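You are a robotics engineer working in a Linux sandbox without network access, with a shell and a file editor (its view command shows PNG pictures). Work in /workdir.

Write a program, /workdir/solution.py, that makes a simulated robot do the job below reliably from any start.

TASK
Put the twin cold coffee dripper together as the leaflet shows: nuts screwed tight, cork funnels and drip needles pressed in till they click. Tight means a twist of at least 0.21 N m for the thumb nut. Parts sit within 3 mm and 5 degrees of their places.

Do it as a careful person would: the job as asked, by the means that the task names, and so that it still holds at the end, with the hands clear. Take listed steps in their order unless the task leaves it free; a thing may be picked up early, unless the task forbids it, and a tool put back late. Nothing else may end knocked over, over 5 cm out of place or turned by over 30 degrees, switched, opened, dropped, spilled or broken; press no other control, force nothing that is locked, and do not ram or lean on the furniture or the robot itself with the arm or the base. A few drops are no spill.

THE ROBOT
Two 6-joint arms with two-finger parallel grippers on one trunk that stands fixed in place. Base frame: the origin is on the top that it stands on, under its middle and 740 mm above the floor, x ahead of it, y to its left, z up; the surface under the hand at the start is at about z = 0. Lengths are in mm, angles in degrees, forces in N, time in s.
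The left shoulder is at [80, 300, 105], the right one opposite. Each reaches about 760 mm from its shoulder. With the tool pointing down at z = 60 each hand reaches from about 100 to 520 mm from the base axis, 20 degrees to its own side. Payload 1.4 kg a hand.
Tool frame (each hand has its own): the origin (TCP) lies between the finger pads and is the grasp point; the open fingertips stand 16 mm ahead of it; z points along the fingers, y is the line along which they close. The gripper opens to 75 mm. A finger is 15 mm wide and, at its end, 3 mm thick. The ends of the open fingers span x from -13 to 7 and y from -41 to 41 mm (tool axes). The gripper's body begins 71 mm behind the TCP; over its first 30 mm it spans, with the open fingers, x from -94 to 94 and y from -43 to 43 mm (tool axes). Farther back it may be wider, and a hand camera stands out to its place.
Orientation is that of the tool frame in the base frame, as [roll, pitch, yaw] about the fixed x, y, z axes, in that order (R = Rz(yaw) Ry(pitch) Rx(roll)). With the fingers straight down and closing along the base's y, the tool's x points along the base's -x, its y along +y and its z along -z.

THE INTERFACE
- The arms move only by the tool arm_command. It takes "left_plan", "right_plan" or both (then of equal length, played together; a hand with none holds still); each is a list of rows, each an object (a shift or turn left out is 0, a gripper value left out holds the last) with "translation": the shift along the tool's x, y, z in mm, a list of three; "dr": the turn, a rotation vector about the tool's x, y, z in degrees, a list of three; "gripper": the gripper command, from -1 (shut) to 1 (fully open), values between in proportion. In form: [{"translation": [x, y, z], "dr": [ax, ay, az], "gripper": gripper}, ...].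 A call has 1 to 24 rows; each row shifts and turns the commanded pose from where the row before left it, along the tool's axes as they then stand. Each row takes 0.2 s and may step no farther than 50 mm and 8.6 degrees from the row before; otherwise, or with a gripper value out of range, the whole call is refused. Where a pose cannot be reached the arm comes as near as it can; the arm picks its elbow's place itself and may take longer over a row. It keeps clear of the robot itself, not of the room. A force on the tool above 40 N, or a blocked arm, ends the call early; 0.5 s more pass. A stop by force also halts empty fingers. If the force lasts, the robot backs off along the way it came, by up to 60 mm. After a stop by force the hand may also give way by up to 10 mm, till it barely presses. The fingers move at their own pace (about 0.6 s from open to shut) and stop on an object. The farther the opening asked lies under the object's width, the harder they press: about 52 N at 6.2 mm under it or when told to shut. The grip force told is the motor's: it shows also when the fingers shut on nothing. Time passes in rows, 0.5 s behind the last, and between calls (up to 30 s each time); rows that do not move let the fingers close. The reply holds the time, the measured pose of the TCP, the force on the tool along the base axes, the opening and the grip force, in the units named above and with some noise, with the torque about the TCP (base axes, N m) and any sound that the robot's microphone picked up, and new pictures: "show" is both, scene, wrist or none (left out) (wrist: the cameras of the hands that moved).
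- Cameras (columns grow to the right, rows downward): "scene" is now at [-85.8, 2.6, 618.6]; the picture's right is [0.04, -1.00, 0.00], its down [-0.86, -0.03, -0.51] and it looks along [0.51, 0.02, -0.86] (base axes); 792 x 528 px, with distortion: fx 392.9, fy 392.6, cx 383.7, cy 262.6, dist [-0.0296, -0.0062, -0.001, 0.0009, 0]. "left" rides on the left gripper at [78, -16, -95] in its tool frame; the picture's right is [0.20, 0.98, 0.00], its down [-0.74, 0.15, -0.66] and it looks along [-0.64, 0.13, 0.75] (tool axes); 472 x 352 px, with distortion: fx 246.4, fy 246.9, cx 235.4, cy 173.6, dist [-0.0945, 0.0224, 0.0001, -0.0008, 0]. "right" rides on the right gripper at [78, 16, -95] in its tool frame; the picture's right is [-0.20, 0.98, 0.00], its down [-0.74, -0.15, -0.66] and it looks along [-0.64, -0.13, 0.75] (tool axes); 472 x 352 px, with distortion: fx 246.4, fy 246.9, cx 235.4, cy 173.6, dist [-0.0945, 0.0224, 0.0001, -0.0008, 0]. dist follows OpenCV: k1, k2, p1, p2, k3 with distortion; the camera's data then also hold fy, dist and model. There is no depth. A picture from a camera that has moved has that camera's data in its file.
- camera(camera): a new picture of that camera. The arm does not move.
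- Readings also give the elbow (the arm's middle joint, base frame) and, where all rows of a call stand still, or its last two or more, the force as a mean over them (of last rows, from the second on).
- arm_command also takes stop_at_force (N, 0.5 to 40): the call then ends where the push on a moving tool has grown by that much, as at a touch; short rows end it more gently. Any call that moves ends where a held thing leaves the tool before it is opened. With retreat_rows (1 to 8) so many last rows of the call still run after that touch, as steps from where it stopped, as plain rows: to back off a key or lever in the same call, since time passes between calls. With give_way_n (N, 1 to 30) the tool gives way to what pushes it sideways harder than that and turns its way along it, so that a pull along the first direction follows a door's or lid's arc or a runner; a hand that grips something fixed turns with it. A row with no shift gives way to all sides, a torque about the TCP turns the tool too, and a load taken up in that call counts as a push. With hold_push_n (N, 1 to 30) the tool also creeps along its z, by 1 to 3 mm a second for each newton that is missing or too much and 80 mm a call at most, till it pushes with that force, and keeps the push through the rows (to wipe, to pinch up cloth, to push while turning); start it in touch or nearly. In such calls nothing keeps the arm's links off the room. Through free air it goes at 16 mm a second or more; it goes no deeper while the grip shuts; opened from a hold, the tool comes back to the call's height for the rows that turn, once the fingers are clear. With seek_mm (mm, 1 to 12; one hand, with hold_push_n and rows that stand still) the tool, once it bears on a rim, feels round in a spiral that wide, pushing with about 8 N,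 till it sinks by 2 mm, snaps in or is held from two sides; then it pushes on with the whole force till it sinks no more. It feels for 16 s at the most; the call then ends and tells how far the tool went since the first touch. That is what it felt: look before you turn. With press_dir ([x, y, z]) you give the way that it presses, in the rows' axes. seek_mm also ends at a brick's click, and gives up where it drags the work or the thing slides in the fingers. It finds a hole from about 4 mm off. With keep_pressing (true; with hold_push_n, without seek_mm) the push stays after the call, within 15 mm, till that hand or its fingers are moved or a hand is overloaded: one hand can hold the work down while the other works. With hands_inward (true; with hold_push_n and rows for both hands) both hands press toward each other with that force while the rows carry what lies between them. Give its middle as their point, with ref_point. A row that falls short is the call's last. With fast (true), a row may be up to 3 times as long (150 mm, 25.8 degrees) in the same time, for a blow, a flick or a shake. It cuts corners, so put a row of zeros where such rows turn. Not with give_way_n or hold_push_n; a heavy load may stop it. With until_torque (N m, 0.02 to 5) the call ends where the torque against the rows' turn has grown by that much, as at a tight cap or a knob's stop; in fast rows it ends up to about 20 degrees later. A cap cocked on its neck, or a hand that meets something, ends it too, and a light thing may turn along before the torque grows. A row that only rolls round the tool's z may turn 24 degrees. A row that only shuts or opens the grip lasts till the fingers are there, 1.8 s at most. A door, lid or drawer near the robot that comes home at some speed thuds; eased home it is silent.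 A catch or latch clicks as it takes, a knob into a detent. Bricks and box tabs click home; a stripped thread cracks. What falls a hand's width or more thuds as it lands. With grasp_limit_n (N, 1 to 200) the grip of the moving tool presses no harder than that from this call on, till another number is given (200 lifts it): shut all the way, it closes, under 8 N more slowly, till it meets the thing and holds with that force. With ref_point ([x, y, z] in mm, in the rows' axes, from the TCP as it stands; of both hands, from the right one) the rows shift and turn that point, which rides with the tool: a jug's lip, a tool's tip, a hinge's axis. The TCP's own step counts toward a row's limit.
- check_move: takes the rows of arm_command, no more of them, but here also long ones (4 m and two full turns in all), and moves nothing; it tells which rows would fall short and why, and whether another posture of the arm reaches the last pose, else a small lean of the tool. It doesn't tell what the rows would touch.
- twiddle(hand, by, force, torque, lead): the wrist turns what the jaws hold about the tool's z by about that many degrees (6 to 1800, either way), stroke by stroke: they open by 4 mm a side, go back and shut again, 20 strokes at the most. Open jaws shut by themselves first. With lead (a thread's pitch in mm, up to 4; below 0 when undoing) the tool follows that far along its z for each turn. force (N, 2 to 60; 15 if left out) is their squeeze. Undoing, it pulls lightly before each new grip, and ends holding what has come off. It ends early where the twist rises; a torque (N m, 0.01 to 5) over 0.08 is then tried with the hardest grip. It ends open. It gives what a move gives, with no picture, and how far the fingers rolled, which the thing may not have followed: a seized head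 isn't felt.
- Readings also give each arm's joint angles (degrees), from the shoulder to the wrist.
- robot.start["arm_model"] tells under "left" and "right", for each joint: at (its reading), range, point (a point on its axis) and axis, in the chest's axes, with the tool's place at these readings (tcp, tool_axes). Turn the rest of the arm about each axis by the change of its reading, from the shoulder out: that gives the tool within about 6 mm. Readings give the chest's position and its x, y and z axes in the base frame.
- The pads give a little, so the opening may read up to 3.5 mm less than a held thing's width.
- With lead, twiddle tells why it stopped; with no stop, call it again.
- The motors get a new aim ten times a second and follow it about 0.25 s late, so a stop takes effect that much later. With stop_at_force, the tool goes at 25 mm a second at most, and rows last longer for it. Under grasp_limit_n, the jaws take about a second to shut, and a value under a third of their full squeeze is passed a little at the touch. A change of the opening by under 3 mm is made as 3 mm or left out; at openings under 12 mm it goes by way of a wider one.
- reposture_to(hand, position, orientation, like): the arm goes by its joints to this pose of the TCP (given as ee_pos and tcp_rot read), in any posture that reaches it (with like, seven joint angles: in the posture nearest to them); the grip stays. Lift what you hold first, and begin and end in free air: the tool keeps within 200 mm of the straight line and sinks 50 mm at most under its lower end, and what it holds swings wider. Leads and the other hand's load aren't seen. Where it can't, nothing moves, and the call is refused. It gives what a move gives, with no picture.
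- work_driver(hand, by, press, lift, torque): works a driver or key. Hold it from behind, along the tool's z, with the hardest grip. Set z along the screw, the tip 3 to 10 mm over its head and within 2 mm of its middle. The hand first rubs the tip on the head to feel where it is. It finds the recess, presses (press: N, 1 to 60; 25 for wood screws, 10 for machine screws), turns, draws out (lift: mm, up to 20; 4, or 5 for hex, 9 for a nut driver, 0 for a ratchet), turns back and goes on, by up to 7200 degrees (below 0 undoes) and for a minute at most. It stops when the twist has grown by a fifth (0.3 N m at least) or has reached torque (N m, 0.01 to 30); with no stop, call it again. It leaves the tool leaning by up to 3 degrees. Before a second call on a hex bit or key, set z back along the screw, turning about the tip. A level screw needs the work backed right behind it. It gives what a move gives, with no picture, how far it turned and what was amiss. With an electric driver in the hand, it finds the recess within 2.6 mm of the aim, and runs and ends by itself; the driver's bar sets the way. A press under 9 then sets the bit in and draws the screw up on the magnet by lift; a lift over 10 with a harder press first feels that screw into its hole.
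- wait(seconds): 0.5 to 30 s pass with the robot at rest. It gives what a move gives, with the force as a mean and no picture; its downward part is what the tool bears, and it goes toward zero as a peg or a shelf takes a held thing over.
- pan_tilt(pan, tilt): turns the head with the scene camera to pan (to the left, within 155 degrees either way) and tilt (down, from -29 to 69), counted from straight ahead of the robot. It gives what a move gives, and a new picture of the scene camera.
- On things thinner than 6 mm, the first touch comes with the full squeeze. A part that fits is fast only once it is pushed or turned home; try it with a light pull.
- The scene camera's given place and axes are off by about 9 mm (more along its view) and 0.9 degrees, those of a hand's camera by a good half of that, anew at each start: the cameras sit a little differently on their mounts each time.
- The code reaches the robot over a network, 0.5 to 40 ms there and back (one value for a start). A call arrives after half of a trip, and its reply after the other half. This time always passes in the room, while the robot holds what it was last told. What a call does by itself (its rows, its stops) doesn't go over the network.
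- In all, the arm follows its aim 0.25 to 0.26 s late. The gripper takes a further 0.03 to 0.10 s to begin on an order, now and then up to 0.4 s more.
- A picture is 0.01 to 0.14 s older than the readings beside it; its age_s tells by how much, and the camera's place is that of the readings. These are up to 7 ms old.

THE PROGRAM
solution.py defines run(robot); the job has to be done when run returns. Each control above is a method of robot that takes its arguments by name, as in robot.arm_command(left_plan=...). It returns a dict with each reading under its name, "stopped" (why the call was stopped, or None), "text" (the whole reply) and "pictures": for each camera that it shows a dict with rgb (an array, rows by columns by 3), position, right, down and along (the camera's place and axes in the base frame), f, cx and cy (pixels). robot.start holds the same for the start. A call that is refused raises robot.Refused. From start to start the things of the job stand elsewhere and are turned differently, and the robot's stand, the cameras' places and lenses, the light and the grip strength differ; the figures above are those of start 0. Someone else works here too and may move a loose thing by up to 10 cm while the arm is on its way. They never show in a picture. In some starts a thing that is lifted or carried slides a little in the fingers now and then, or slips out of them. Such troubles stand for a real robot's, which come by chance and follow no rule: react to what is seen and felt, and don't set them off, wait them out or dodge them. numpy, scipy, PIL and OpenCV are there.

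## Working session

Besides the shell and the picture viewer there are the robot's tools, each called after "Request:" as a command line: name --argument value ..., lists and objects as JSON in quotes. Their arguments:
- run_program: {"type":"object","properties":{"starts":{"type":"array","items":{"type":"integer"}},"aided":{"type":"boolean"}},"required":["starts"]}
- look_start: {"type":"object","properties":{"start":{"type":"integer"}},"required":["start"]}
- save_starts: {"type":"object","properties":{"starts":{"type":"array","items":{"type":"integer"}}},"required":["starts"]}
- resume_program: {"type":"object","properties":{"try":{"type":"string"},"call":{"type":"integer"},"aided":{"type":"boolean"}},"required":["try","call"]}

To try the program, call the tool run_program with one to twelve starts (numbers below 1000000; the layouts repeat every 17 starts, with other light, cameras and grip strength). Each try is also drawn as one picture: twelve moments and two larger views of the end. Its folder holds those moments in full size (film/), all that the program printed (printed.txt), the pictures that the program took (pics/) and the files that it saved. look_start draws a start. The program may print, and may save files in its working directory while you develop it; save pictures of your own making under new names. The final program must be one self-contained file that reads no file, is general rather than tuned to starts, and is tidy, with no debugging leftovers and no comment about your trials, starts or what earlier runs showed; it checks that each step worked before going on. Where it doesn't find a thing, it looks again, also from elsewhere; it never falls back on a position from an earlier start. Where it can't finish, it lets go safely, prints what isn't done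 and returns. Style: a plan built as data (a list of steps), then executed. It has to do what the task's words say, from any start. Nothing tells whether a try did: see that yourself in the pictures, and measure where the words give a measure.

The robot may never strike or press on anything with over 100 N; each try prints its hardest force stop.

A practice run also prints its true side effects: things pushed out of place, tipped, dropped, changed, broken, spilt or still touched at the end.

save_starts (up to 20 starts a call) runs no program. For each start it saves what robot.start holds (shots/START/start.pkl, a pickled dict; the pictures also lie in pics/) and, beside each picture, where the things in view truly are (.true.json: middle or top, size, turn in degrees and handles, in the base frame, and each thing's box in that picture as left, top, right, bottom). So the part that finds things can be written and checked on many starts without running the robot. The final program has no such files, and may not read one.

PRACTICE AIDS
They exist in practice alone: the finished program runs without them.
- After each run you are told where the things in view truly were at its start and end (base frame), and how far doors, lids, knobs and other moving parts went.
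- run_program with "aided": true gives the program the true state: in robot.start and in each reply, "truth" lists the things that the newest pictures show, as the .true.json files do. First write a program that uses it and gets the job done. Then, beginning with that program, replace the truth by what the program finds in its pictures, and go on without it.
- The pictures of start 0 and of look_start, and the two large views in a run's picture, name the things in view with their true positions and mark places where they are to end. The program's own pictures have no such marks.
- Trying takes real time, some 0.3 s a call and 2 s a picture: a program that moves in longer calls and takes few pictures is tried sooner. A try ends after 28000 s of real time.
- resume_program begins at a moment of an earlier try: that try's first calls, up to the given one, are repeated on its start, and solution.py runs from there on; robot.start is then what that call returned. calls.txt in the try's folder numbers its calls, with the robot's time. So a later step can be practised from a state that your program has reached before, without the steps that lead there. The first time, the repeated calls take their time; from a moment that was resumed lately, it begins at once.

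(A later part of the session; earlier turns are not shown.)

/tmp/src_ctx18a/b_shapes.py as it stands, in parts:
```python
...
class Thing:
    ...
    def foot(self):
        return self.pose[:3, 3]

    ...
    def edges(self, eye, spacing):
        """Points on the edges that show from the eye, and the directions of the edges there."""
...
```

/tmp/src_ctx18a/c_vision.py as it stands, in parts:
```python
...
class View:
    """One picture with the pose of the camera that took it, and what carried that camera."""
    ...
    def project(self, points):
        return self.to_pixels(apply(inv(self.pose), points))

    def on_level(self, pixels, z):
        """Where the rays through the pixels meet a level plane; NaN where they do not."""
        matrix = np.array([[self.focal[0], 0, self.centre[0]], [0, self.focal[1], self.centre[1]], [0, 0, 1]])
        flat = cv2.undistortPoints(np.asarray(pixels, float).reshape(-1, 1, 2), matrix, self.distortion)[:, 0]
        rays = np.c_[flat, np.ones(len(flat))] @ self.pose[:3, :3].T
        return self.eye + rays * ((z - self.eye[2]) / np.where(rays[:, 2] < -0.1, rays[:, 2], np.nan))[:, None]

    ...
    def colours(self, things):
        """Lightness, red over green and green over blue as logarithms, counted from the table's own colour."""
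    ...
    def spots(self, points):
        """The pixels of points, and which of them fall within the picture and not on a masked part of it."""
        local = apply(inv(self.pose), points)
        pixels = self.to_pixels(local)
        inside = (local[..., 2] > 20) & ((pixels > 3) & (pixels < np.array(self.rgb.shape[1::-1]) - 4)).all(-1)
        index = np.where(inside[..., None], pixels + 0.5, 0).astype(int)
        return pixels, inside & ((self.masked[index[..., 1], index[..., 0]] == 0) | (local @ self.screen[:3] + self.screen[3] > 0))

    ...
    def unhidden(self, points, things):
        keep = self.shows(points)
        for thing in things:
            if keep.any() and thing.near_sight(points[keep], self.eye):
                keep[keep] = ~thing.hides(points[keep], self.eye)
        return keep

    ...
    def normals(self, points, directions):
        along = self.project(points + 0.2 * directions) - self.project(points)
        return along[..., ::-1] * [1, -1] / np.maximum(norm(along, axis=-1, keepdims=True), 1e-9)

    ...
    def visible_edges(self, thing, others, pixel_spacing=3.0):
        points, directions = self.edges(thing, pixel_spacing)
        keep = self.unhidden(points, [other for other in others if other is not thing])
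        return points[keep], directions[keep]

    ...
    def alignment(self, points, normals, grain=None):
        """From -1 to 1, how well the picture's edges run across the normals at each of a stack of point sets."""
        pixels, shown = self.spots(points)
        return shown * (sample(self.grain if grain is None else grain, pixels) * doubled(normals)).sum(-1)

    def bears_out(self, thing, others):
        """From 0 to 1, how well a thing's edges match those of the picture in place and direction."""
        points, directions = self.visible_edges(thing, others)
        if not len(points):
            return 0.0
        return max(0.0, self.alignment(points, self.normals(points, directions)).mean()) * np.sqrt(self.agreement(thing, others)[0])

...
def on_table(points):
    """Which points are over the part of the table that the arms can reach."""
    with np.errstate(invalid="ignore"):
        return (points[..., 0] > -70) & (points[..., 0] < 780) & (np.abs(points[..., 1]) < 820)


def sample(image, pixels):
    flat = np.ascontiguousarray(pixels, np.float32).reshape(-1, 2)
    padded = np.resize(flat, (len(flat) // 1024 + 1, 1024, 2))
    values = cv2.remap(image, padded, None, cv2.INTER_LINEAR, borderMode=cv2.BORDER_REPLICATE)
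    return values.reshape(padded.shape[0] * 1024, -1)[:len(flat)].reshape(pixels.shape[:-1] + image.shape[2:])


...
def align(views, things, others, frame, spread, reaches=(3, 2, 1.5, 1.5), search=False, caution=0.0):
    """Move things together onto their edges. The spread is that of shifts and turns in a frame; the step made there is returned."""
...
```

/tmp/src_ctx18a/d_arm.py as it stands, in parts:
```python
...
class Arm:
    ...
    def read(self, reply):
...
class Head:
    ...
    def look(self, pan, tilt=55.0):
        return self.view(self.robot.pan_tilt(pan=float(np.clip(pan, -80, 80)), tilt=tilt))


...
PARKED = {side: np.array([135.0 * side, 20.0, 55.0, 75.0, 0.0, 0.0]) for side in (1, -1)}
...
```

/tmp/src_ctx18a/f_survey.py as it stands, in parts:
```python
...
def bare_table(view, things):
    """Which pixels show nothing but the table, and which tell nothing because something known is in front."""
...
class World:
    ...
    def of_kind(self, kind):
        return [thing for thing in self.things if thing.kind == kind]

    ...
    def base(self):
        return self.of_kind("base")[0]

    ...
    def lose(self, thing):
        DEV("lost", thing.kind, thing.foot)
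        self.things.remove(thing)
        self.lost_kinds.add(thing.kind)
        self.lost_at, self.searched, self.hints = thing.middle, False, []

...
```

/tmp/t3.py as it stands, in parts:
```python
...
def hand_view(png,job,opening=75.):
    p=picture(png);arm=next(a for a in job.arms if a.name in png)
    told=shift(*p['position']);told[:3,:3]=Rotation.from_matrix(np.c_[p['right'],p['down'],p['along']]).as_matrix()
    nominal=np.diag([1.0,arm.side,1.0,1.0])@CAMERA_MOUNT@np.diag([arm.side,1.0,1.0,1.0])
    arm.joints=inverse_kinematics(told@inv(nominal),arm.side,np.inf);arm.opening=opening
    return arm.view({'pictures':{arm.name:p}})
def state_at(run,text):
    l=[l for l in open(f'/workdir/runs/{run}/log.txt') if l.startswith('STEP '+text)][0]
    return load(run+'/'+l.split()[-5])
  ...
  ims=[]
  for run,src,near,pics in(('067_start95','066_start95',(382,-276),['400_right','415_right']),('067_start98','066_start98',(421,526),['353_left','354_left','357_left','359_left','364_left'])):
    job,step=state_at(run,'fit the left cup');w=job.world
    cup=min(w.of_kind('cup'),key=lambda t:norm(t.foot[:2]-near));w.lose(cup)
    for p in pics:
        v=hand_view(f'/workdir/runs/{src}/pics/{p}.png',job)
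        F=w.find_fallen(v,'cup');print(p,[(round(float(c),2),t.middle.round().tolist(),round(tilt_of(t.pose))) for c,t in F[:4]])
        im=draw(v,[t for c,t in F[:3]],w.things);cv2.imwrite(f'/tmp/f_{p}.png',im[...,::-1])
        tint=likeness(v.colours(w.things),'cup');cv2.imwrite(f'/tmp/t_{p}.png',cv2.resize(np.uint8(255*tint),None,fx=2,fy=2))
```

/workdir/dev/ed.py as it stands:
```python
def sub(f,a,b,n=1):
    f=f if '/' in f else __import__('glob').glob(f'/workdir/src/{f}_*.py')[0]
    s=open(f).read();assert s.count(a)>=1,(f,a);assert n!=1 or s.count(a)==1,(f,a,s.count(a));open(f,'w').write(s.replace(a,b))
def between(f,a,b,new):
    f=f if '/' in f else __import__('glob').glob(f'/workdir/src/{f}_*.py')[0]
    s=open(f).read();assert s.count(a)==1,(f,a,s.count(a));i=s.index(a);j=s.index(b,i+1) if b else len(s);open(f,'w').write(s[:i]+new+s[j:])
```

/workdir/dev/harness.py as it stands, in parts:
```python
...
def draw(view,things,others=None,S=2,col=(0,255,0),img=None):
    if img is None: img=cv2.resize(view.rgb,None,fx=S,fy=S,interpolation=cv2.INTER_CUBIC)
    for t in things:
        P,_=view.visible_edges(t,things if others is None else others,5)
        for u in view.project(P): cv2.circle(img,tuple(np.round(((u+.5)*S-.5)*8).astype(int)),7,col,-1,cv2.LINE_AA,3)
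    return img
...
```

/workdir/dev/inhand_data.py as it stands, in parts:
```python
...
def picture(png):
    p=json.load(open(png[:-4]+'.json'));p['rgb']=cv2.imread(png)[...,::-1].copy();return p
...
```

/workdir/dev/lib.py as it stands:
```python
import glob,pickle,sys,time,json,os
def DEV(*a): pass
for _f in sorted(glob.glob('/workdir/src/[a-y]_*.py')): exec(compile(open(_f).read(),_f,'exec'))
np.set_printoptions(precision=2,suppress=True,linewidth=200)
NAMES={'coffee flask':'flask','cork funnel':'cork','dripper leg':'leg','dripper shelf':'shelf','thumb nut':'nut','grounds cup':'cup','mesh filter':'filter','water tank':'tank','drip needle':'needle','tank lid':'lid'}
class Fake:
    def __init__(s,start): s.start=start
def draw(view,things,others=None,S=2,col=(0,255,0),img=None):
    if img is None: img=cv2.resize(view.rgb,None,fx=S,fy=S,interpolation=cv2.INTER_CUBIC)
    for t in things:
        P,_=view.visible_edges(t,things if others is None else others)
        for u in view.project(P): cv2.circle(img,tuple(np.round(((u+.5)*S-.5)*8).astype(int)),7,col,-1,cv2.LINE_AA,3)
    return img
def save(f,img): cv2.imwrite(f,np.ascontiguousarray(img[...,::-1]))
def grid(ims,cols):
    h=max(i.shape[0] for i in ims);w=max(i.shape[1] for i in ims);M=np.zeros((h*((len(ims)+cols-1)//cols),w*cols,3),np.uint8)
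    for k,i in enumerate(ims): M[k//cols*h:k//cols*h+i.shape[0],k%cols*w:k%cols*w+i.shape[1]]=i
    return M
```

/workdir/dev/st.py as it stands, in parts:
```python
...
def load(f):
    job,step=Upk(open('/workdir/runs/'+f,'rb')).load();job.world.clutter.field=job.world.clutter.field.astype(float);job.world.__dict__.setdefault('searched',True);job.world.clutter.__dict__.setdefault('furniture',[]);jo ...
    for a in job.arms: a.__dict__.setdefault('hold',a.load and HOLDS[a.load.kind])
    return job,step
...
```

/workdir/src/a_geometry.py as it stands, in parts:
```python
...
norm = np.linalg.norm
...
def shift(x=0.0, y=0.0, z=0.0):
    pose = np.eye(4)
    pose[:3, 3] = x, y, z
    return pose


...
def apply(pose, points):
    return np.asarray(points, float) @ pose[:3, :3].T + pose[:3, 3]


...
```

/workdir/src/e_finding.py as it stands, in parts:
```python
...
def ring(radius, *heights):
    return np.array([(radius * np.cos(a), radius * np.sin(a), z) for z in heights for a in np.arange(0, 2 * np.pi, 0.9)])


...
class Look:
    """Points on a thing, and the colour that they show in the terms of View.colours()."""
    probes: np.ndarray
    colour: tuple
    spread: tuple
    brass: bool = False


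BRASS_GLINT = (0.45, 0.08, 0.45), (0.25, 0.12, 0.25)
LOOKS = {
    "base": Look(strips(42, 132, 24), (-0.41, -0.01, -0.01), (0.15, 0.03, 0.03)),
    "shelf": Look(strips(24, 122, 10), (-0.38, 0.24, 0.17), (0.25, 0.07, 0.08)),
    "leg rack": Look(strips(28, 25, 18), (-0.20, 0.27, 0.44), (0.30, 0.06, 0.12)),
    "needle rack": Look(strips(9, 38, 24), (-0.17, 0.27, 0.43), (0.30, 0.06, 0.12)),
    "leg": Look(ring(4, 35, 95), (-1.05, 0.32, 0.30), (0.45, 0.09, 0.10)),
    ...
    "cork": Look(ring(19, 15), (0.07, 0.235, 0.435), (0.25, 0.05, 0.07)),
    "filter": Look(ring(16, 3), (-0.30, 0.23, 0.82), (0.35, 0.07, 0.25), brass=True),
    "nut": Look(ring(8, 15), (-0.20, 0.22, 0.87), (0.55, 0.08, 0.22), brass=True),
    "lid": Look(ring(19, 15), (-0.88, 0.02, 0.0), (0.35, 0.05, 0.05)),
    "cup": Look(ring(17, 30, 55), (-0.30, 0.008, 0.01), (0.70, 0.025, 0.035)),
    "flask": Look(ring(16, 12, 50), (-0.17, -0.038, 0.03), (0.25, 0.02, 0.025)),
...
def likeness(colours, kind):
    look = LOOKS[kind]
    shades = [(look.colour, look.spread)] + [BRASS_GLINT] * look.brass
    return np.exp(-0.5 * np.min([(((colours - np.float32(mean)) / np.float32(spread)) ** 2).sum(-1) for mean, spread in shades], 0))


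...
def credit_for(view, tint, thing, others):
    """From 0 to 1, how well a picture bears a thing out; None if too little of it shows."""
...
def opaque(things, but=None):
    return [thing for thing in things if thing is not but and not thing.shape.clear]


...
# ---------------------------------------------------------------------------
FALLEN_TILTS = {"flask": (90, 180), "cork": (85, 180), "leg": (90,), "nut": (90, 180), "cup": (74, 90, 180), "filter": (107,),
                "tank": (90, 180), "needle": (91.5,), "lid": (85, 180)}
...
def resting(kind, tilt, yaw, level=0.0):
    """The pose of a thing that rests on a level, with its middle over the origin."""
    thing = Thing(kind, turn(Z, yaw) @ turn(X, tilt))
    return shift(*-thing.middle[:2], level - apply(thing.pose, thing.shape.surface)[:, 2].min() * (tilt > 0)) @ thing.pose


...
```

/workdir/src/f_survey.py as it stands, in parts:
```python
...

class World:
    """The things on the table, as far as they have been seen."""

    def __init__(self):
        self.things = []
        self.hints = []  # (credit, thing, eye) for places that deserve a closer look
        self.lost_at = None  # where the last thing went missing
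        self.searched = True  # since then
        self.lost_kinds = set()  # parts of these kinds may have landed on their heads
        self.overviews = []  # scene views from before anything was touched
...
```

View /tmp/m.png

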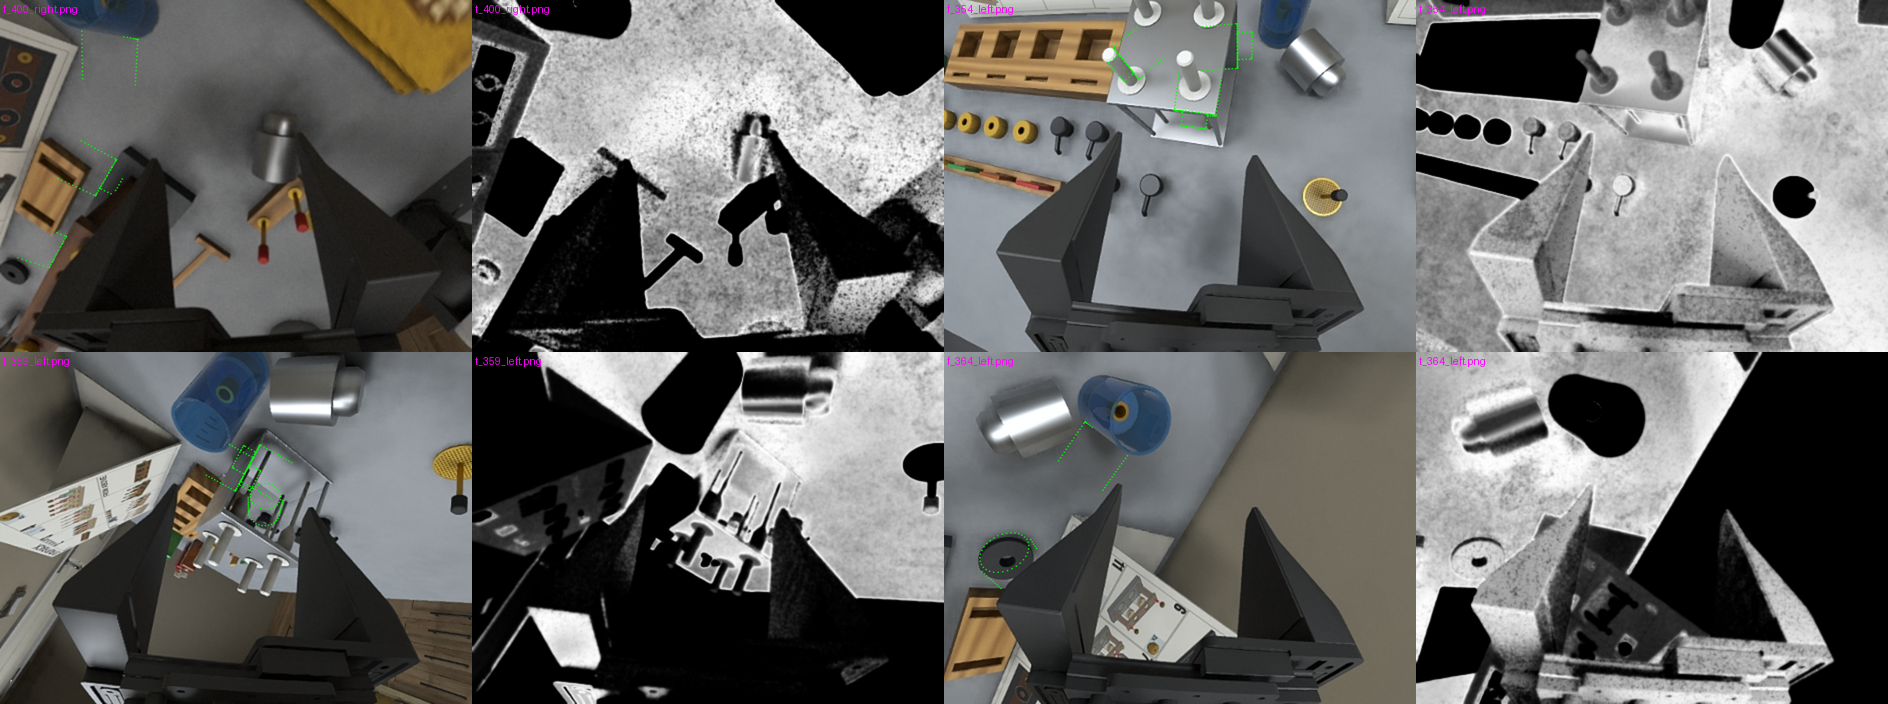

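```bash
cd /workdir; cat > /tmp/t4.py <<'EOF'
import sys;sys.argv.append('x')
exec(open('/tmp/t3.py').read())
CASES=(('067_start95','066_start95',(382,-276),(287,-255),['400_right','415_right']),('067_start98','066_start98',(421,526),(449,557),['353_left','354_left','357_left','359_left','364_left']))
for run,src,near,true,pics in CASES:
    job,step=state_at(run,'fit the left cup');w=job.world
    cup=min(w.of_kind('cup'),key=lambda t:norm(t.foot[:2]-near));w.lose(cup)
    y0={'95':20,'98':270}[run[-2:]];tp=apply(w.base.pose,np.array([true[0]-370,true[1]-y0,0.]))
    for p in pics:
        v=hand_view(f'/workdir/runs/{src}/pics/{p}.png',job);col=v.colours(w.things);tint=likeness(col,'cup')
        best=[]
        for yaw in range(0,360,15):
            t=Thing('cup',shift(*tp[:2])@resting('cup',90,yaw))
            if len(v.visible_edges(t,opaque(w.things))[0])<5: continue
            align([v],[t],opaque(w.things),shift(*t.middle),[5,5,3,0,0,5],search=True)
            best.append((v.bears_out(t,opaque(w.things)),yaw,t))
        if not best: continue
        b,yaw,t=max(best,key=lambda x:x[0]);pr=apply(t.pose,LOOKS['cup'].probes);P,Dr=t.edges(v.eye,4)
        print(p,yaw,t.middle-tp,'bears',round(b,2),'credit',credit_for(v,tint,t,opaque(w.things)),'colour',sample(tint,v.project(pr)).mean().round(2),'align',v.alignment(P,v.normals(P,Dr)).mean().round(2),np.percentile(sample(col,v.project(pr)),[10,50,90],0).T.round(3).tolist())
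        im=draw(v,[t],w.things,4);c=((v.project(t.middle))*4).astype(int);c=np.clip(c,[220,220],[1888-220,1408-220]);cv2.imwrite(f'/tmp/f_{p}.png',im[c[1]-220:c[1]+220,c[0]-220:c[0]+220,::-1])
EOF
python3 /tmp/t4.py; python3 - <<'EOF'
import cv2,numpy as np
I=[cv2.imread(f'/tmp/f_{p}.png') for p in '400_right 353_left 354_left 357_left 359_left 364_left'.split()]
cv2.imwrite('/tmp/m.png',np.vstack([np.hstack(I[:3]),np.hstack(I[3:])]))
EOF
```

```text
400_right 225 [-0.65 -2.45 28.07] bears 0.42 credit 0.36030616793558257 colour 0.54 align 0.31 [[-0.713, -0.427, 0.263], [0.001, 0.023, 0.041], [0.006, 0.019, 0.067]]
415_right 90 [-12.97  11.51  29.65] bears 0.29 credit 0.2565018398827041 colour 0.58 align 0.23 [[-0.387, -0.122, 0.721], [-0.001, 0.01, 0.026], [-0.008, 0.008, 0.038]]
353_left 120 [-2.22  2.36 27.49] bears 0.53 credit 0.39507418667828115 colour 0.3 align 0.64 [[-0.628, -0.417, 0.401], [-0.0, 0.029, 0.046], [-0.012, 0.052, 0.098]]
354_left 135 [-8.2   5.88 23.02] bears 0.26 credit 0.23588925005000494 colour 0.67 align 0.34 [[-0.525, -0.418, 0.579], [-0.002, 0.01, 0.034], [-0.004, 0.012, 0.029]]
357_left 150 [-1.66  1.35 26.73] bears 0.49 credit 0.442420626506453 colour 0.66 align 0.57 [[-0.521, -0.198, 0.462], [-0.002, 0.009, 0.02], [-0.013, 0.018, 0.039]]
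359_left 150 [-3.49  1.31 27.53] bears 0.48 credit 0.3421988916897192 colour 0.26 align 0.51 [[-0.506, -0.401, 0.568], [0.022, 0.035, 0.044], [0.027, 0.05, 0.08]]
364_left 240 [ 7.87  4.3  30.06] bears 0.27 credit 0.2443515616619315 colour 0.71 align 0.36 [[-0.351, -0.178, 0.455], [-0.001, 0.01, 0.027], [0.0, 0.01, 0.048]]
```

View /tmp/m.png

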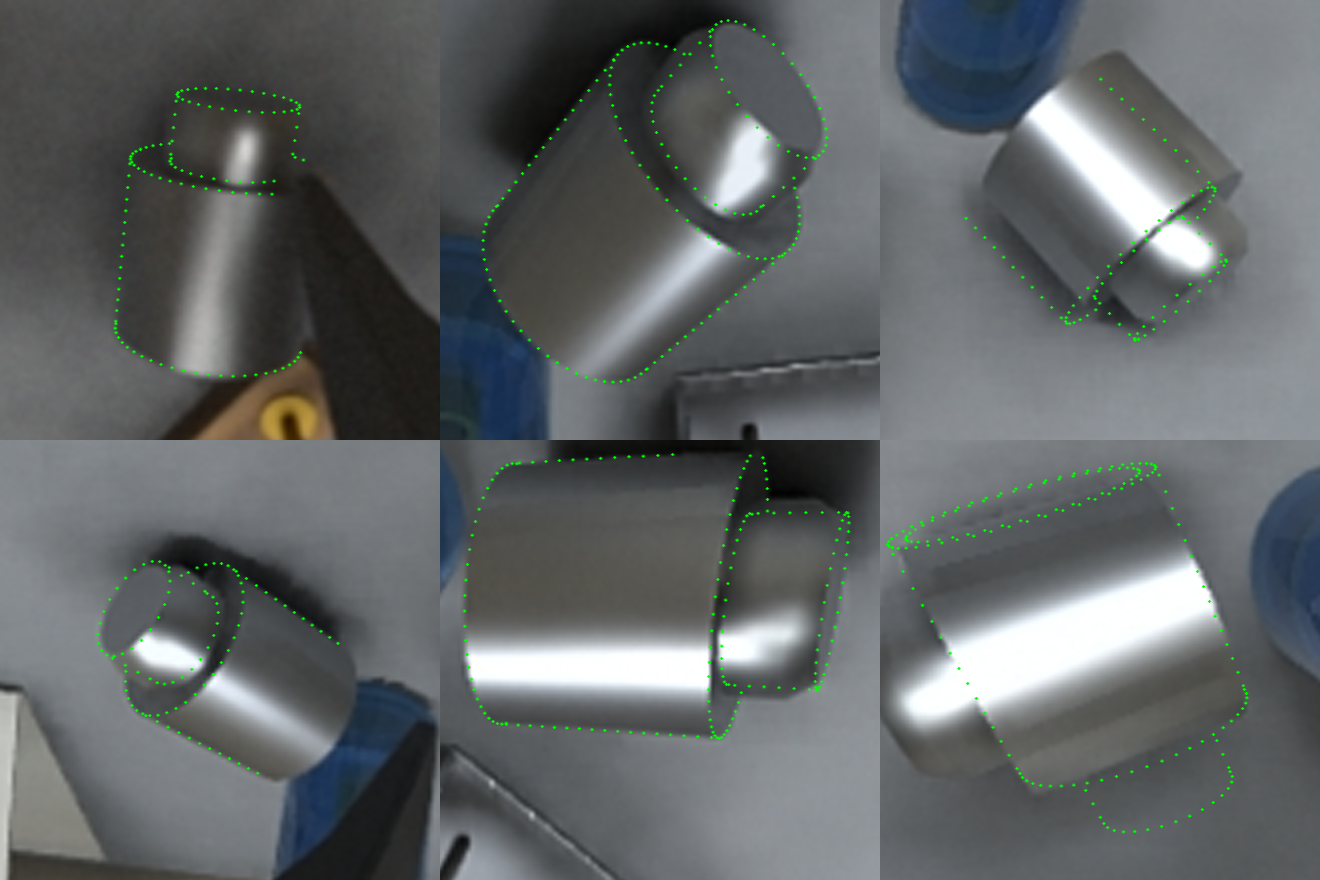

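```bash
cd /workdir; python3 - <<'EOF'
import cv2,json,glob,numpy as np
for f in sorted(glob.glob('runs/067_start98/pics/*scene.json')): print(f[-14:],json.load(open(f))['position'],json.load(open(f))['along'])
a=cv2.imread('runs/066_start95/pics/011_scene.png').astype(float)
for f in sorted(glob.glob('runs/066_start95/film/*.png'))[:10]:
    b=cv2.imread(f).astype(float);print(f,b.shape,np.median(abs(a-b)) if a.shape==b.shape else '',np.median(b/(a+1)))
for r in ('066_start95','066_start98','066_start90'):
    a,b=(cv2.imread(f'runs/{r}/pics/{n}_scene.png').astype(np.float32) for n in ('000','009'))
    print(r,json.load(open(f'runs/{r}/pics/000_scene.json'))['along'],json.load(open(f'runs/{r}/pics/009_scene.json'))['along'],np.median(abs(a-b)),np.median(b/(a+1e-3)),cv2.phaseCorrelate(a[...,1],b[...,1]))
a,b=(cv2.imread(f'runs/066_start98/pics/{n}_scene.png').astype(np.float32) for n in ('000','009'))
c=cv2.imread('runs/066_start98/pics/011_scene.png').astype(np.float32);d=cv2.imread(sorted(glob.glob('runs/066_start98/film/*.png'))[6]).astype(np.float32)
cv2.imwrite('/tmp/m.png',np.vstack([np.hstack([b,np.clip(128+3*(b-a),0,255)]),np.hstack([d,np.clip(128+3*(d-c),0,255)])]))
EOF
```

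```text
000_scene.json [-86.5, 28.8, 623.6] [0.5287, 0.2077, -0.823]
009_scene.json [-86.5, 28.8, 623.6] [0.5287, 0.2077, -0.823]
010_scene.json [-83.2, -18.5, 623.6] [0.5523, -0.1327, -0.823]
011_scene.json [-116.2, 65.7, 623.6] [0.3145, 0.4732, -0.8229]
351_scene.json [-110.8, 62.5, 624.3] [0.3549, 0.4519, -0.8184]
369_scene.json [-80.5, 4.0, 624.3] [0.5739, 0.029, -0.8184]
389_scene.json [-85.5, 45.6, 634.3] [0.5703, 0.3497, -0.7433]Traceback (most recent call last):
  File "<stdin>", line 5, in <module>
ValueError: operands could not be broadcast together with shapes (400,640,3) (528,792,3) 
```

View /tmp/m.png

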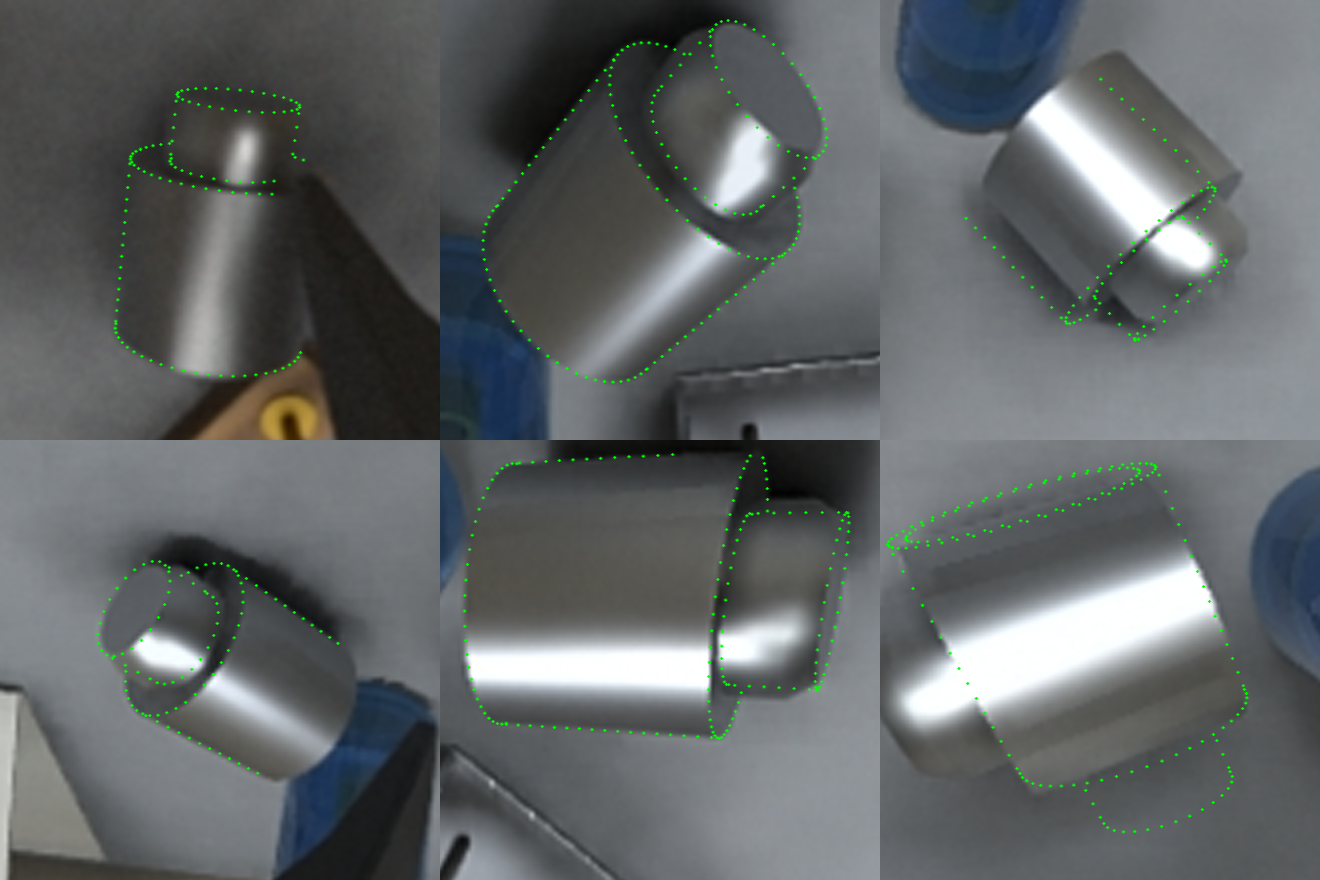

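```bash
cd /workdir; cat > /tmp/t5.py <<'EOF'
import sys;sys.argv.append('x')
exec(open('/tmp/t3.py').read())
for r in ('066_start95','066_start98','066_start90'):
    a,b=(cv2.imread(f'runs/{r}/pics/{n}_scene.png').astype(np.float32) for n in ('000','009'))
    print(r,np.median(abs(a-b)),np.median(b/(a+1e-3)),cv2.phaseCorrelate(a[...,1],b[...,1]))
def warp(old,new):
    px=np.stack(np.meshgrid(np.arange(792),np.arange(528)),-1).reshape(-1,2)
    m=np.nan_to_num(old.project(new.on_level(px,0)),nan=-9).reshape(528,792,2).astype(np.float32)
    return cv2.remap(old.rgb,m,None,cv2.INTER_LINEAR).astype(np.float32)
rows=[]
a,b=(picture(f'runs/066_start98/pics/{n}_scene.png')['rgb'].astype(np.float32) for n in ('000','009'))
rows.append(np.hstack([b,np.clip(128+3*(b-a),0,255)]))
for r,o,n in(('067_start98','011','351'),('066_start95','010','412')):
    old,new=(View(picture(f'runs/{r}/pics/{k}_scene.png')) for k in(o,n))
    rows.append(np.hstack([new.rgb,np.clip(128+3*(new.rgb-warp(old,new)),0,255)]))
cv2.imwrite('/tmp/m.png',np.vstack(rows)[...,::-1])
EOF
python3 /tmp/t5.py
```

```text
066_start95 5.0 1.0140703 ((-0.01966391564303649, -0.0018153315168092377), 0.4999137205900969)
066_start98 4.0 1.0076845 ((-0.01394953243686814, -0.012162537113795224), 0.6318327589564853)
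066_start90 4.0 1.0061666 ((-0.0207616234544048, -0.01883159926234157), 0.6129315195436831)[ WARN:0@1.433] global loadsave.cpp:1063 imwrite_ Unsupported depth image for selected encoder is fallbacked to CV_8U.
```

View /tmp/m.png

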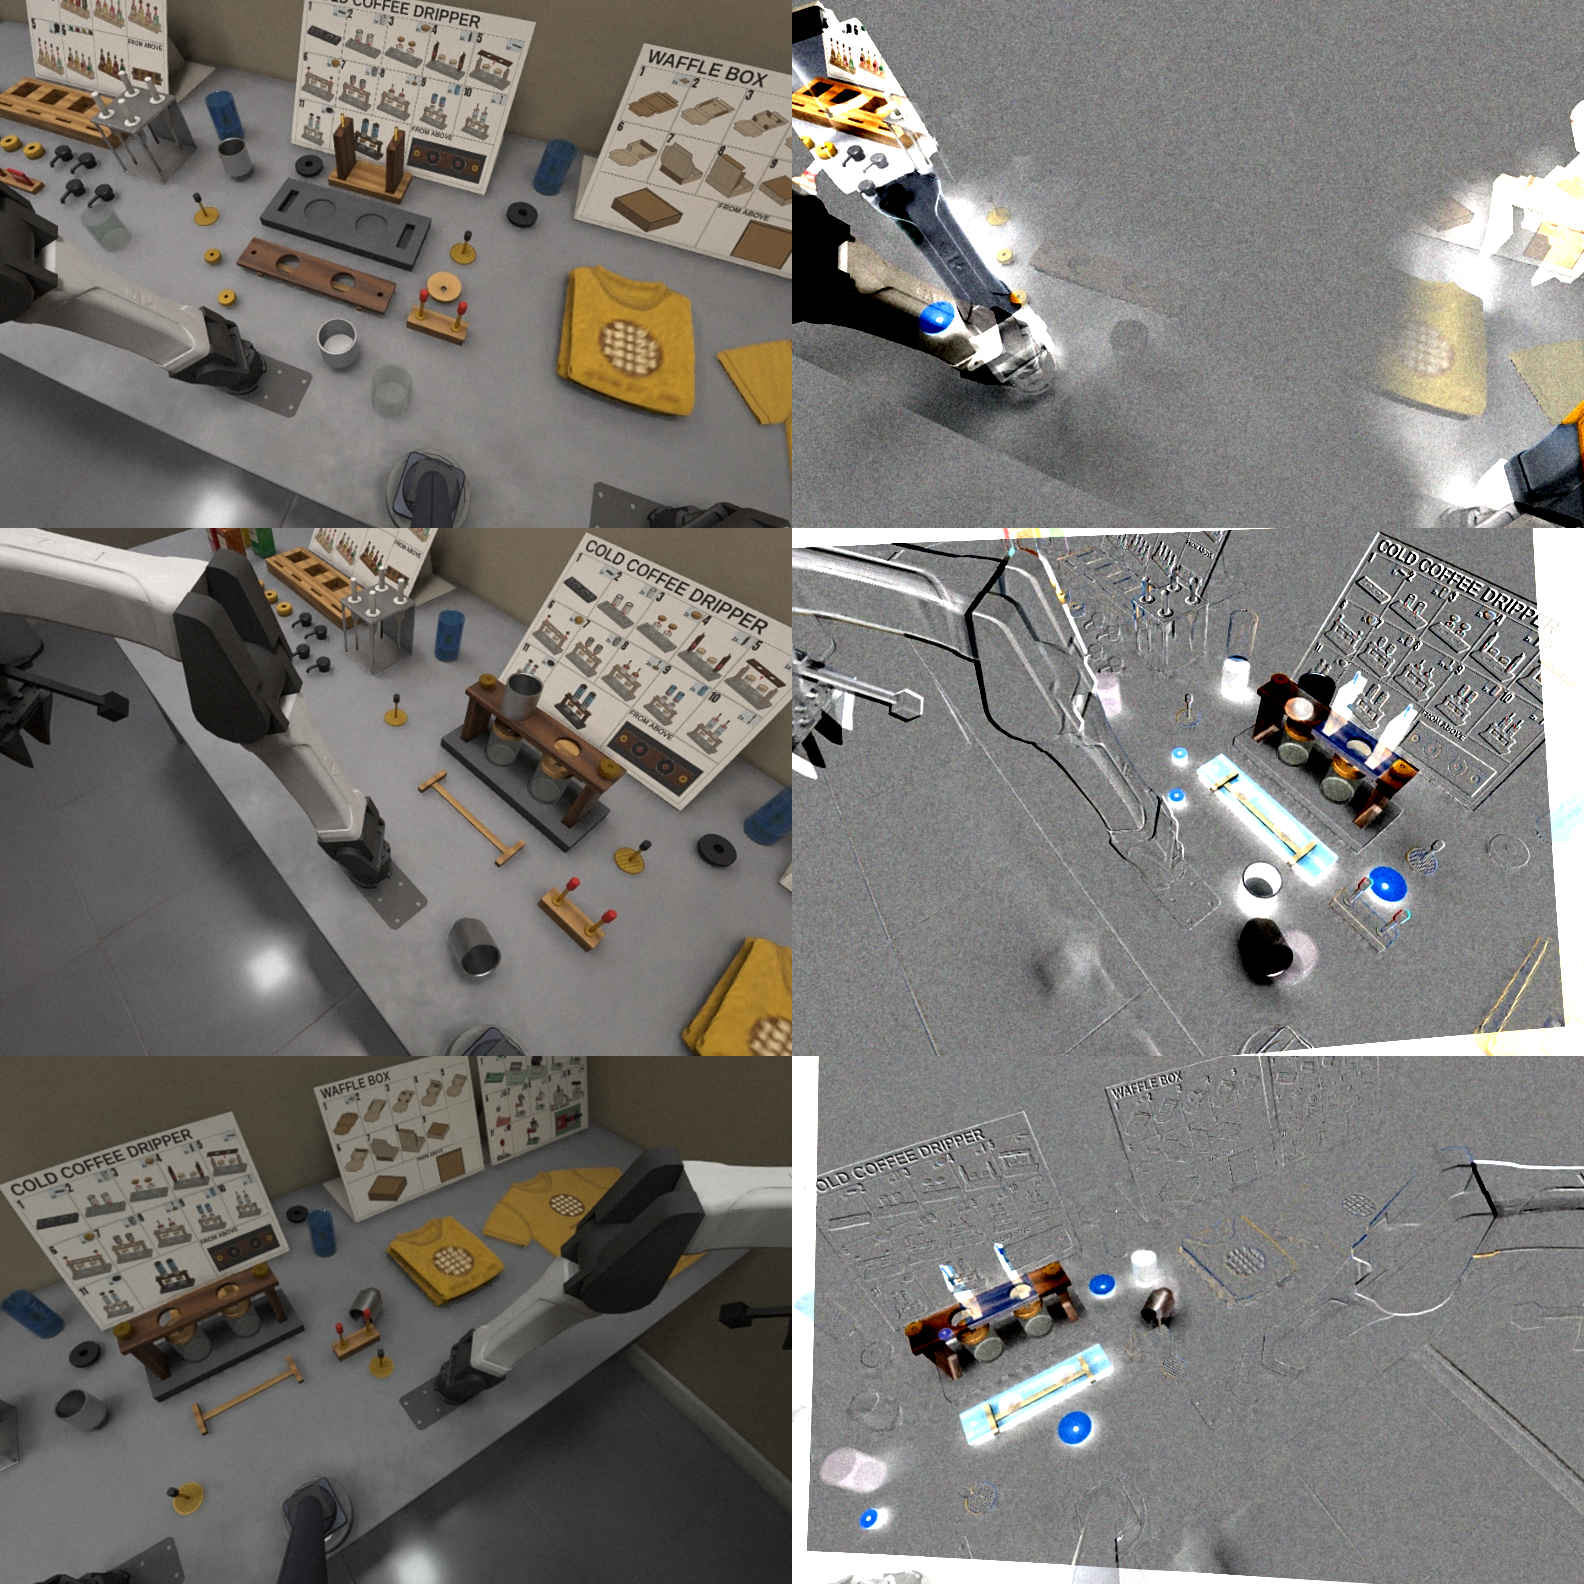

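```bash
cd /workdir; grep -h "truth\|FINAL" runs/0[3-6]*/log.txt | python3 -c "
import sys,re,collections
C=collections.defaultdict(collections.Counter)
for l in sys.stdin:
    if l.startswith('FINAL'):
        for k,c,t in eval(l[6:]):
            if t>20 and c[2]<60: C[k][(t,round(c[2]))]+=1
    else:
        m=re.match(r'\s+truth (\w+) \[(.*?)\] \[.*?\] tilt (\d+)',l)
        if m and int(m[3])>20 and float(m[2].split(',')[2])<60: C[m[1]][(int(m[3]),round(float(m[2].split(',')[2])))]+=1
for k,c in C.items(): print(k,sorted(c.items()))
"; grep FINAL runs/067_start98/log.txt | grep -o "('cup[^)]*)"; sed -n 1,135p src/b_shapes.py
```

```text
flask [((89, 51), 1), ((89, 54), 1), ((89, 55), 2), ((89, 57), 1), ((89, 59), 1), ((90, 27), 40), ((90, 53), 1), ((90, 54), 1), ((90, 55), 1), ((90, 56), 1), ((91, 52), 1), ((91, 57), 2), ((178, 53), 1), ((178, 57), 1), ((179, 49), 1), ((180, 36), 4), ((180, 55), 2)]
cup [((56, 31), 1), ((57, 31), 1), ((67, 55), 1), ((74, 30), 1), ((90, 27), 3)]
cork [((41, 21), 3), ((49, 22), 1), ((50, 22), 1), ((51, 22), 1), ((57, 43), 2), ((57, 46), 3), ((89, 51), 3), ((90, 27), 13), ((91, 27), 2), ((92, 27), 5), ((98, 54), 1)]
tank [((84, 53), 1), ((90, 28), 4), ((90, 51), 1), ((91, 52), 1), ((91, 55), 1), ((96, 38), 1), ((180, 48), 1)]
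needle [((96, 35), 1)]
leg [((90, 8), 4), ((90, 28), 2), ((90, 50), 3), ((91, 25), 2), ((105, 21), 2)]
nut [((40, 36), 1), ((90, 14), 15), ((90, 41), 1), ((91, 39), 1), ((104, 41), 1), ((105, 40), 1), ((105, 41), 1), ((151, 41), 1), ((180, 8), 18)]
lid [((103, 59), 1)]
('cup', [370.0, 319.0, 152.0], 0)
('cup', [90.0, 118.0, 31.0], 56)


# ---------------------------------------------------------------------------
# The shapes of the kit, each in its own frame with z = 0 at its foot
# ---------------------------------------------------------------------------
@dataclass(frozen=True)
class Round:
    """An upright cylinder or tube; a ring where bottom and top are equal."""
    radius: float
    bottom: float
    top: float
    bore: float = 0.0
    y: float = 0.0

    def lines(self, eye, spacing):
        thin = self.bore and self.radius - self.bore < spacing  # the rim shows as one edge
        lines = []
        for radius, z in {(self.radius, self.bottom), (0 if thin else self.radius, self.top), (self.bore, self.top)}:
            if radius:
                a = np.linspace(0, 2 * np.pi, max(10, int(2 * np.pi * radius / spacing)), endpoint=False)
                lines.append(np.c_[radius * np.cos(a), self.y + radius * np.sin(a), 0 * a + z, -np.sin(a), np.cos(a), 0 * a])
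        towards = np.arctan2(eye[1] - self.y, eye[0])
        half = np.arccos(min(1.0, self.radius / max(1e-6, np.hypot(eye[0], eye[1] - self.y))))
        for a in (towards - half, towards + half):
            x, y = self.radius * np.cos(a), self.y + self.radius * np.sin(a)
            lines.append(segment((x, y, self.bottom), (x, y, self.top), spacing))
        return lines

    def crossing(self, start, way, inset):
        """Where along start + t * way a ray is within the outline seen from above."""
        flat = start[:, :2] - [0, self.y]
        a, b = (way[:, :2] ** 2).sum(1), (flat * way[:, :2]).sum(1)
        root = np.sqrt(np.maximum(b * b - a * ((flat ** 2).sum(1) - (self.radius - inset) ** 2), 0))
        return (-b - root) / a, (-b + root) / a

    def side_distance(self, points):
        radial = np.hypot(points[..., 0], points[..., 1] - self.y)
        return np.maximum(radial - self.radius, self.bore - radial) if self.bore else radial - self.radius


@dataclass(frozen=True)
class Block:
    """A box given by its half lengths; a rectangle where bottom and top are equal."""
    half_x: float
    half_y: float
    bottom: float
    top: float
    y: float = 0.0

    def lines(self, eye, spacing):
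        corners = [(i * self.half_x, self.y + j * self.half_y) for i, j in ((1, 1), (-1, 1), (-1, -1), (1, -1))]
        lines = []
        for a, b in zip(corners, corners[1:] + corners[:1]):
            lines += [segment((*a, z), (*b, z), spacing) for z in {self.bottom, self.top}]
            lines.append(segment((*a, self.bottom), (*a, self.top), spacing))
        return lines

    def crossing(self, start, way, inset):
        flat, half = start[:, :2] - [0, self.y], np.array([self.half_x, self.half_y]) - inset
        a, b = (-half - flat) / way[:, :2], (half - flat) / way[:, :2]
        return np.minimum(a, b).max(1), np.maximum(a, b).min(1)

    def side_distance(self, points):
        return corner_distance(np.abs(points[..., 0]) - self.half_x, np.abs(points[..., 1] - self.y) - self.half_y)


def segment(start, end, spacing):
    """Points along a straight edge, each followed by the edge's direction."""
    start, way = np.asarray(start, float), np.subtract(end, start)
    count = int(norm(way) / spacing)
    points = start + way * ((np.arange(count) + 0.5) / max(count, 1))[:, None]
    return np.c_[points, np.tile(way / max(norm(way), 1e-9), (count, 1))]


def corner_distance(a, b):
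    return np.hypot(np.maximum(a, 0), np.maximum(b, 0)) + np.minimum(np.maximum(a, b), 0)


def both(shape):
    return [shape, replace(shape, y=-shape.y)]


class Shape:
    """Solids, and marks that only show as edges, also through a clear wall; surface points outline it for keeping clear."""

    def __init__(self, solids, marks=(), clear=False):
        self.solids, self.marks, self.clear = solids, marks, clear
        self.height = max(solid.top for solid in solids)
        eyes = [np.array([x, y, 0.0]) for x, y in ((1e4, 0), (0, 1e4))]
        points = np.vstack([line[:, :3] for solid in solids for eye in eyes for line in solid.lines(eye, 12)])
        self.surface = points[np.unique(np.round(points / 8), axis=0, return_index=True)[1]]
        self.round = all(isinstance(solid, Round) for solid in solids)
        self.extent = norm(points, axis=1).max() + 12


STATION, POST = 50.0, 115.0  # distances of a flask and of a leg from the middle of the base
SHAPES = {
    "base": Shape([Block(55, 145, 0, 24)], both(Round(28.5, 24, 24, y=STATION)) + both(Block(28.5, 8.5, 24, 24, y=POST))),
    "leg rack": Shape([Block(37, 75, 0, 18)]),
    "needle rack": Shape([Block(15, 45, 0, 24)]),
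    "shelf rest": Shape([Block(34, 112, 0, 12)]),
    "pump stand": Shape([Block(56, 56, 0, 138), Block(37, 37, 138, 184)]),
    "flask": Shape([Round(27, 0, 72)], clear=True),
    "cork": Shape([Round(28, 7.6, 16), Round(23, 0, 7.6)]),
    "leg": Shape([Block(27.6, 7.8, 0, 117.5), Round(2.8, 118, 144)]),
    "shelf": Shape([Block(29, 132, 0, 10)], both(Round(20, 10, 10, y=STATION)) + both(Round(4, 10, 10, y=POST))),
    "nut": Shape([Round(13.2, 6, 16), Round(8, 0, 6)], [Round(3.1, 16, 16), Round(3.1, 0, 0)]),
    "cup": Shape([Round(27, 18, 68, 23.6), Round(16.2, 0, 18)]),
    "filter": Shape([Round(23, 1, 2.6), Round(2.3, 3, 46), Round(6, 46.5, 60)]),
    "tank": Shape([Round(27.7, 7, 95), Round(22.5, 0, 7)], clear=True),
    "needle": Shape([Round(6, 68, 88), Round(3, 0, 68), Round(8, 16, 19)]),
    "lid": Shape([Round(28, 7.5, 16, 8), Round(23.6, 0, 7.5, 8)]),
}
CLOSE_UP_SHAPES = {"flask": Shape([Round(26.7, 3.2, 73.2, 23.7)], [Round(23.5, 10.1, 10.1)], clear=True)}


@dataclass(eq=False)
class Thing:
    kind: str
    pose: np.ndarray
    shape: Shape = None

    def __post_init__(self):
        self.shape = self.shape or SHAPES[self.kind]

    @property
    def foot(self):
        return self.pose[:3, 3]

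    @property
    def middle(self):
        return apply(self.pose, UP * self.shape.height / 2)

    @property
    def upright(self):
```

```bash
cd /workdir; grep -n "tilt 74" runs/0[3-6]*/log.txt | grep cup | head -3 | cut -c1-200; cat > /tmp/e2.py <<'EOF'
exec(open('/workdir/dev/ed.py').read())
sub('e','"cup": (74, 90, 180)','"cup": (90, 56, 74, 180)')
sub('e','''"cup": Look(ring(17, 30, 55), (-0.30, 0.008, 0.01), (0.70, 0.025, 0.035)),''','''"cup": Look(ring(17, 30, 55), (-0.30, 0.008, 0.01), (0.70, 0.025, 0.035), ROOM_MIRRORED),''')
sub('e','''    brass: bool = False
''','''    glint: tuple = None  # a second colour and its spread
''')
sub('e','''BRASS_GLINT = (0.45, 0.08, 0.45), (0.25, 0.12, 0.25)
''','''BRASS_GLINT = (0.45, 0.08, 0.45), (0.25, 0.12, 0.25)
ROOM_MIRRORED = (-0.45, 0.035, 0.06), (0.25, 0.02, 0.035)
''')
sub('e',', brass=True)',', BRASS_GLINT)',2)
sub('e','''    shades = [(look.colour, look.spread)] + [BRASS_GLINT] * look.brass
''','''    shades = filter(None, [(look.colour, look.spread), look.glint])
''')
sub('f','''class World:
''','''class Changes:
    """Where scene views differ from earlier ones that were taken from the same poses."""

    def __init__(self, pairs, things):
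        self.things, self.maps, self.spots = opaque(things), [], []  # spots: (place, area) of whatever is new and not known
        for earlier, view in pairs:
            view.pose, view.masked = earlier.pose, view.masked | earlier.masked
            change = cv2.GaussianBlur(20 * (np.sqrt(np.float32(view.rgb) + 8) - np.sqrt(np.float32(earlier.rgb) + 8)), (0, 0), 2.0)
            light = change.mean(2)
            changed = (np.abs(light) > 8) | (norm(change - light[..., None], axis=2) > 3.5)
            self.maps.append((view, cv2.blur(np.float32(changed), (9, 9))))
            bare, covered = bare_table(view, [thing for thing in things if thing.kind not in ("base", "leg rack", "needle rack")])
            new = cv2.morphologyEx(np.uint8(changed & ~bare & ~covered), cv2.MORPH_OPEN, np.ones((5, 5)))
            labels, count = ndimage.label(cv2.dilate(new, np.ones((7, 7))))
            for label in range(1, count + 1):
                pixels = np.argwhere(new * (labels == label))[:, ::-1]
                place = view.on_level(pixels.mean(0), 15)[0]
                if on_table(place):
                    self.spots.append((place, len(pixels) * (norm(place - view.eye) / view.focal[0]) ** 2))
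            DEV("changes", view, changed, new)

    def none_at(self, points):
        """Which points are seen to look as they did."""
        return np.any([view.unhidden(points, self.things) & (sample(share, view.project(points)) < 0.1) for view, share in self.maps], 0)


class World:
''')
EOF
python3 /tmp/e2.py; cat > /tmp/t6.py <<'EOF'
import sys;sys.argv.append('x')
exec(open('/tmp/t3.py').read())
IM=[]
def DEV(tag,*a):
    if tag=='changes':
        v,ch,new=a;im=v.rgb.copy();im[ch]=im[ch]*0.6+[0,0,100];im[new>0]=[255,0,0];IM.append(im)
def warp(old,new):
    px=np.stack(np.meshgrid(np.arange(792),np.arange(528)),-1).reshape(-1,2)
    m=np.nan_to_num(old.project(new.on_level(px,0)),nan=-9).reshape(528,792,2).astype(np.float32)
    return cv2.remap(old.rgb,m,None,cv2.INTER_LINEAR)
for run,src,text,o,n,near in(('067_start98','067_start98','fit the right cup','011','351',(136,177)),('067_start95','066_start95','fit the left cup','010','412',(382,-276)),('067_start98','066_start98','fit the left cup','011','340',(421,526))):
    job,step=state_at(run,text);w=job.world
    cup=min(w.of_kind('cup'),key=lambda t:norm(t.foot[:2]-near));w.lose(cup)
    for a in job.arms: a.joints=PARKED[a.side]
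    old,new=(job.head.view({'pictures':{'scene':picture(f'runs/{src}/pics/{k}_scene.png')}}) for k in(o,n))
    old.rgb=warp(old,new);old.pose=new.pose;old.masked=np.uint8(old.rgb.sum(2)==0)
    t=time.time();c=Changes([(old,new)],w.things);print(round(time.time()-t,2),[(p.round().tolist(),round(a)) for p,a in c.spots])
cv2.imwrite('/tmp/m.png',np.vstack([np.hstack(IM[:2]),np.hstack([IM[2],IM[2]*0])])[...,::-1])
EOF
python3 /tmp/t6.py
```

```text
runs/056_start60/log.txt:123:   truth cup [360.0, -10.0, 137.0] [100.0, 174.0] tilt 74 yaw -135.0 | believed-true [-6.17 -4.13] 27.6 tilt 73.4
runs/057_start64/log.txt:377:   truth cup [342.0, -37.0, 62.0] [17.0, 107.0] tilt 74 yaw 116.0 | believed-true [ 0.17 -1.83] 36.7 tilt 73.3
0.12 [([427.0, 777.0, 15.0], 262), ([597.0, 369.0, 15.0], 4168), ([221.0, 718.0, 15.0], 266), ([594.0, 253.0, 15.0], 4361), ([376.0, 283.0, 15.0], 751), ([385.0, 135.0, 15.0], 1002), ([81.0, 113.0, 15.0], 5856), ([364.0, -167.0, 15.0], 120), ([309.0, -190.0, 15.0], 97), ([250.0, -146.0, 15.0], 129), ([223.0, -127.0, 15.0], 123)]
0.09 [([314.0, -573.0, 15.0], 866), ([610.0, -18.0, 15.0], 3203), ([609.0, 97.0, 15.0], 4262), ([230.0, -555.0, 15.0], 137), ([299.0, -265.0, 15.0], 2125), ([261.0, -374.0, 15.0], 112), ([293.0, -208.0, 15.0], 325), ([392.0, 33.0, 15.0], 941), ([-38.0, 20.0, 15.0], 278)]
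0.12 [([446.0, 777.0, 15.0], 286), ([425.0, 542.0, 15.0], 2658), ([594.0, 370.0, 15.0], 4430), ([222.0, 720.0, 15.0], 243), ([780.0, 230.0, 15.0], 159), ([592.0, 254.0, 15.0], 4454), ([374.0, 282.0, 15.0], 723), ([385.0, 135.0, 15.0], 877), ([366.0, -122.0, 15.0], 113), ([362.0, -167.0, 15.0], 85), ([300.0, -138.0, 15.0], 168), ([335.0, -183.0, 15.0], 100), ([308.0, -189.0, 15.0], 80), ([251.0, -146.0, 15.0], 175), ([225.0, -127.0, 15.0], 177)]
```

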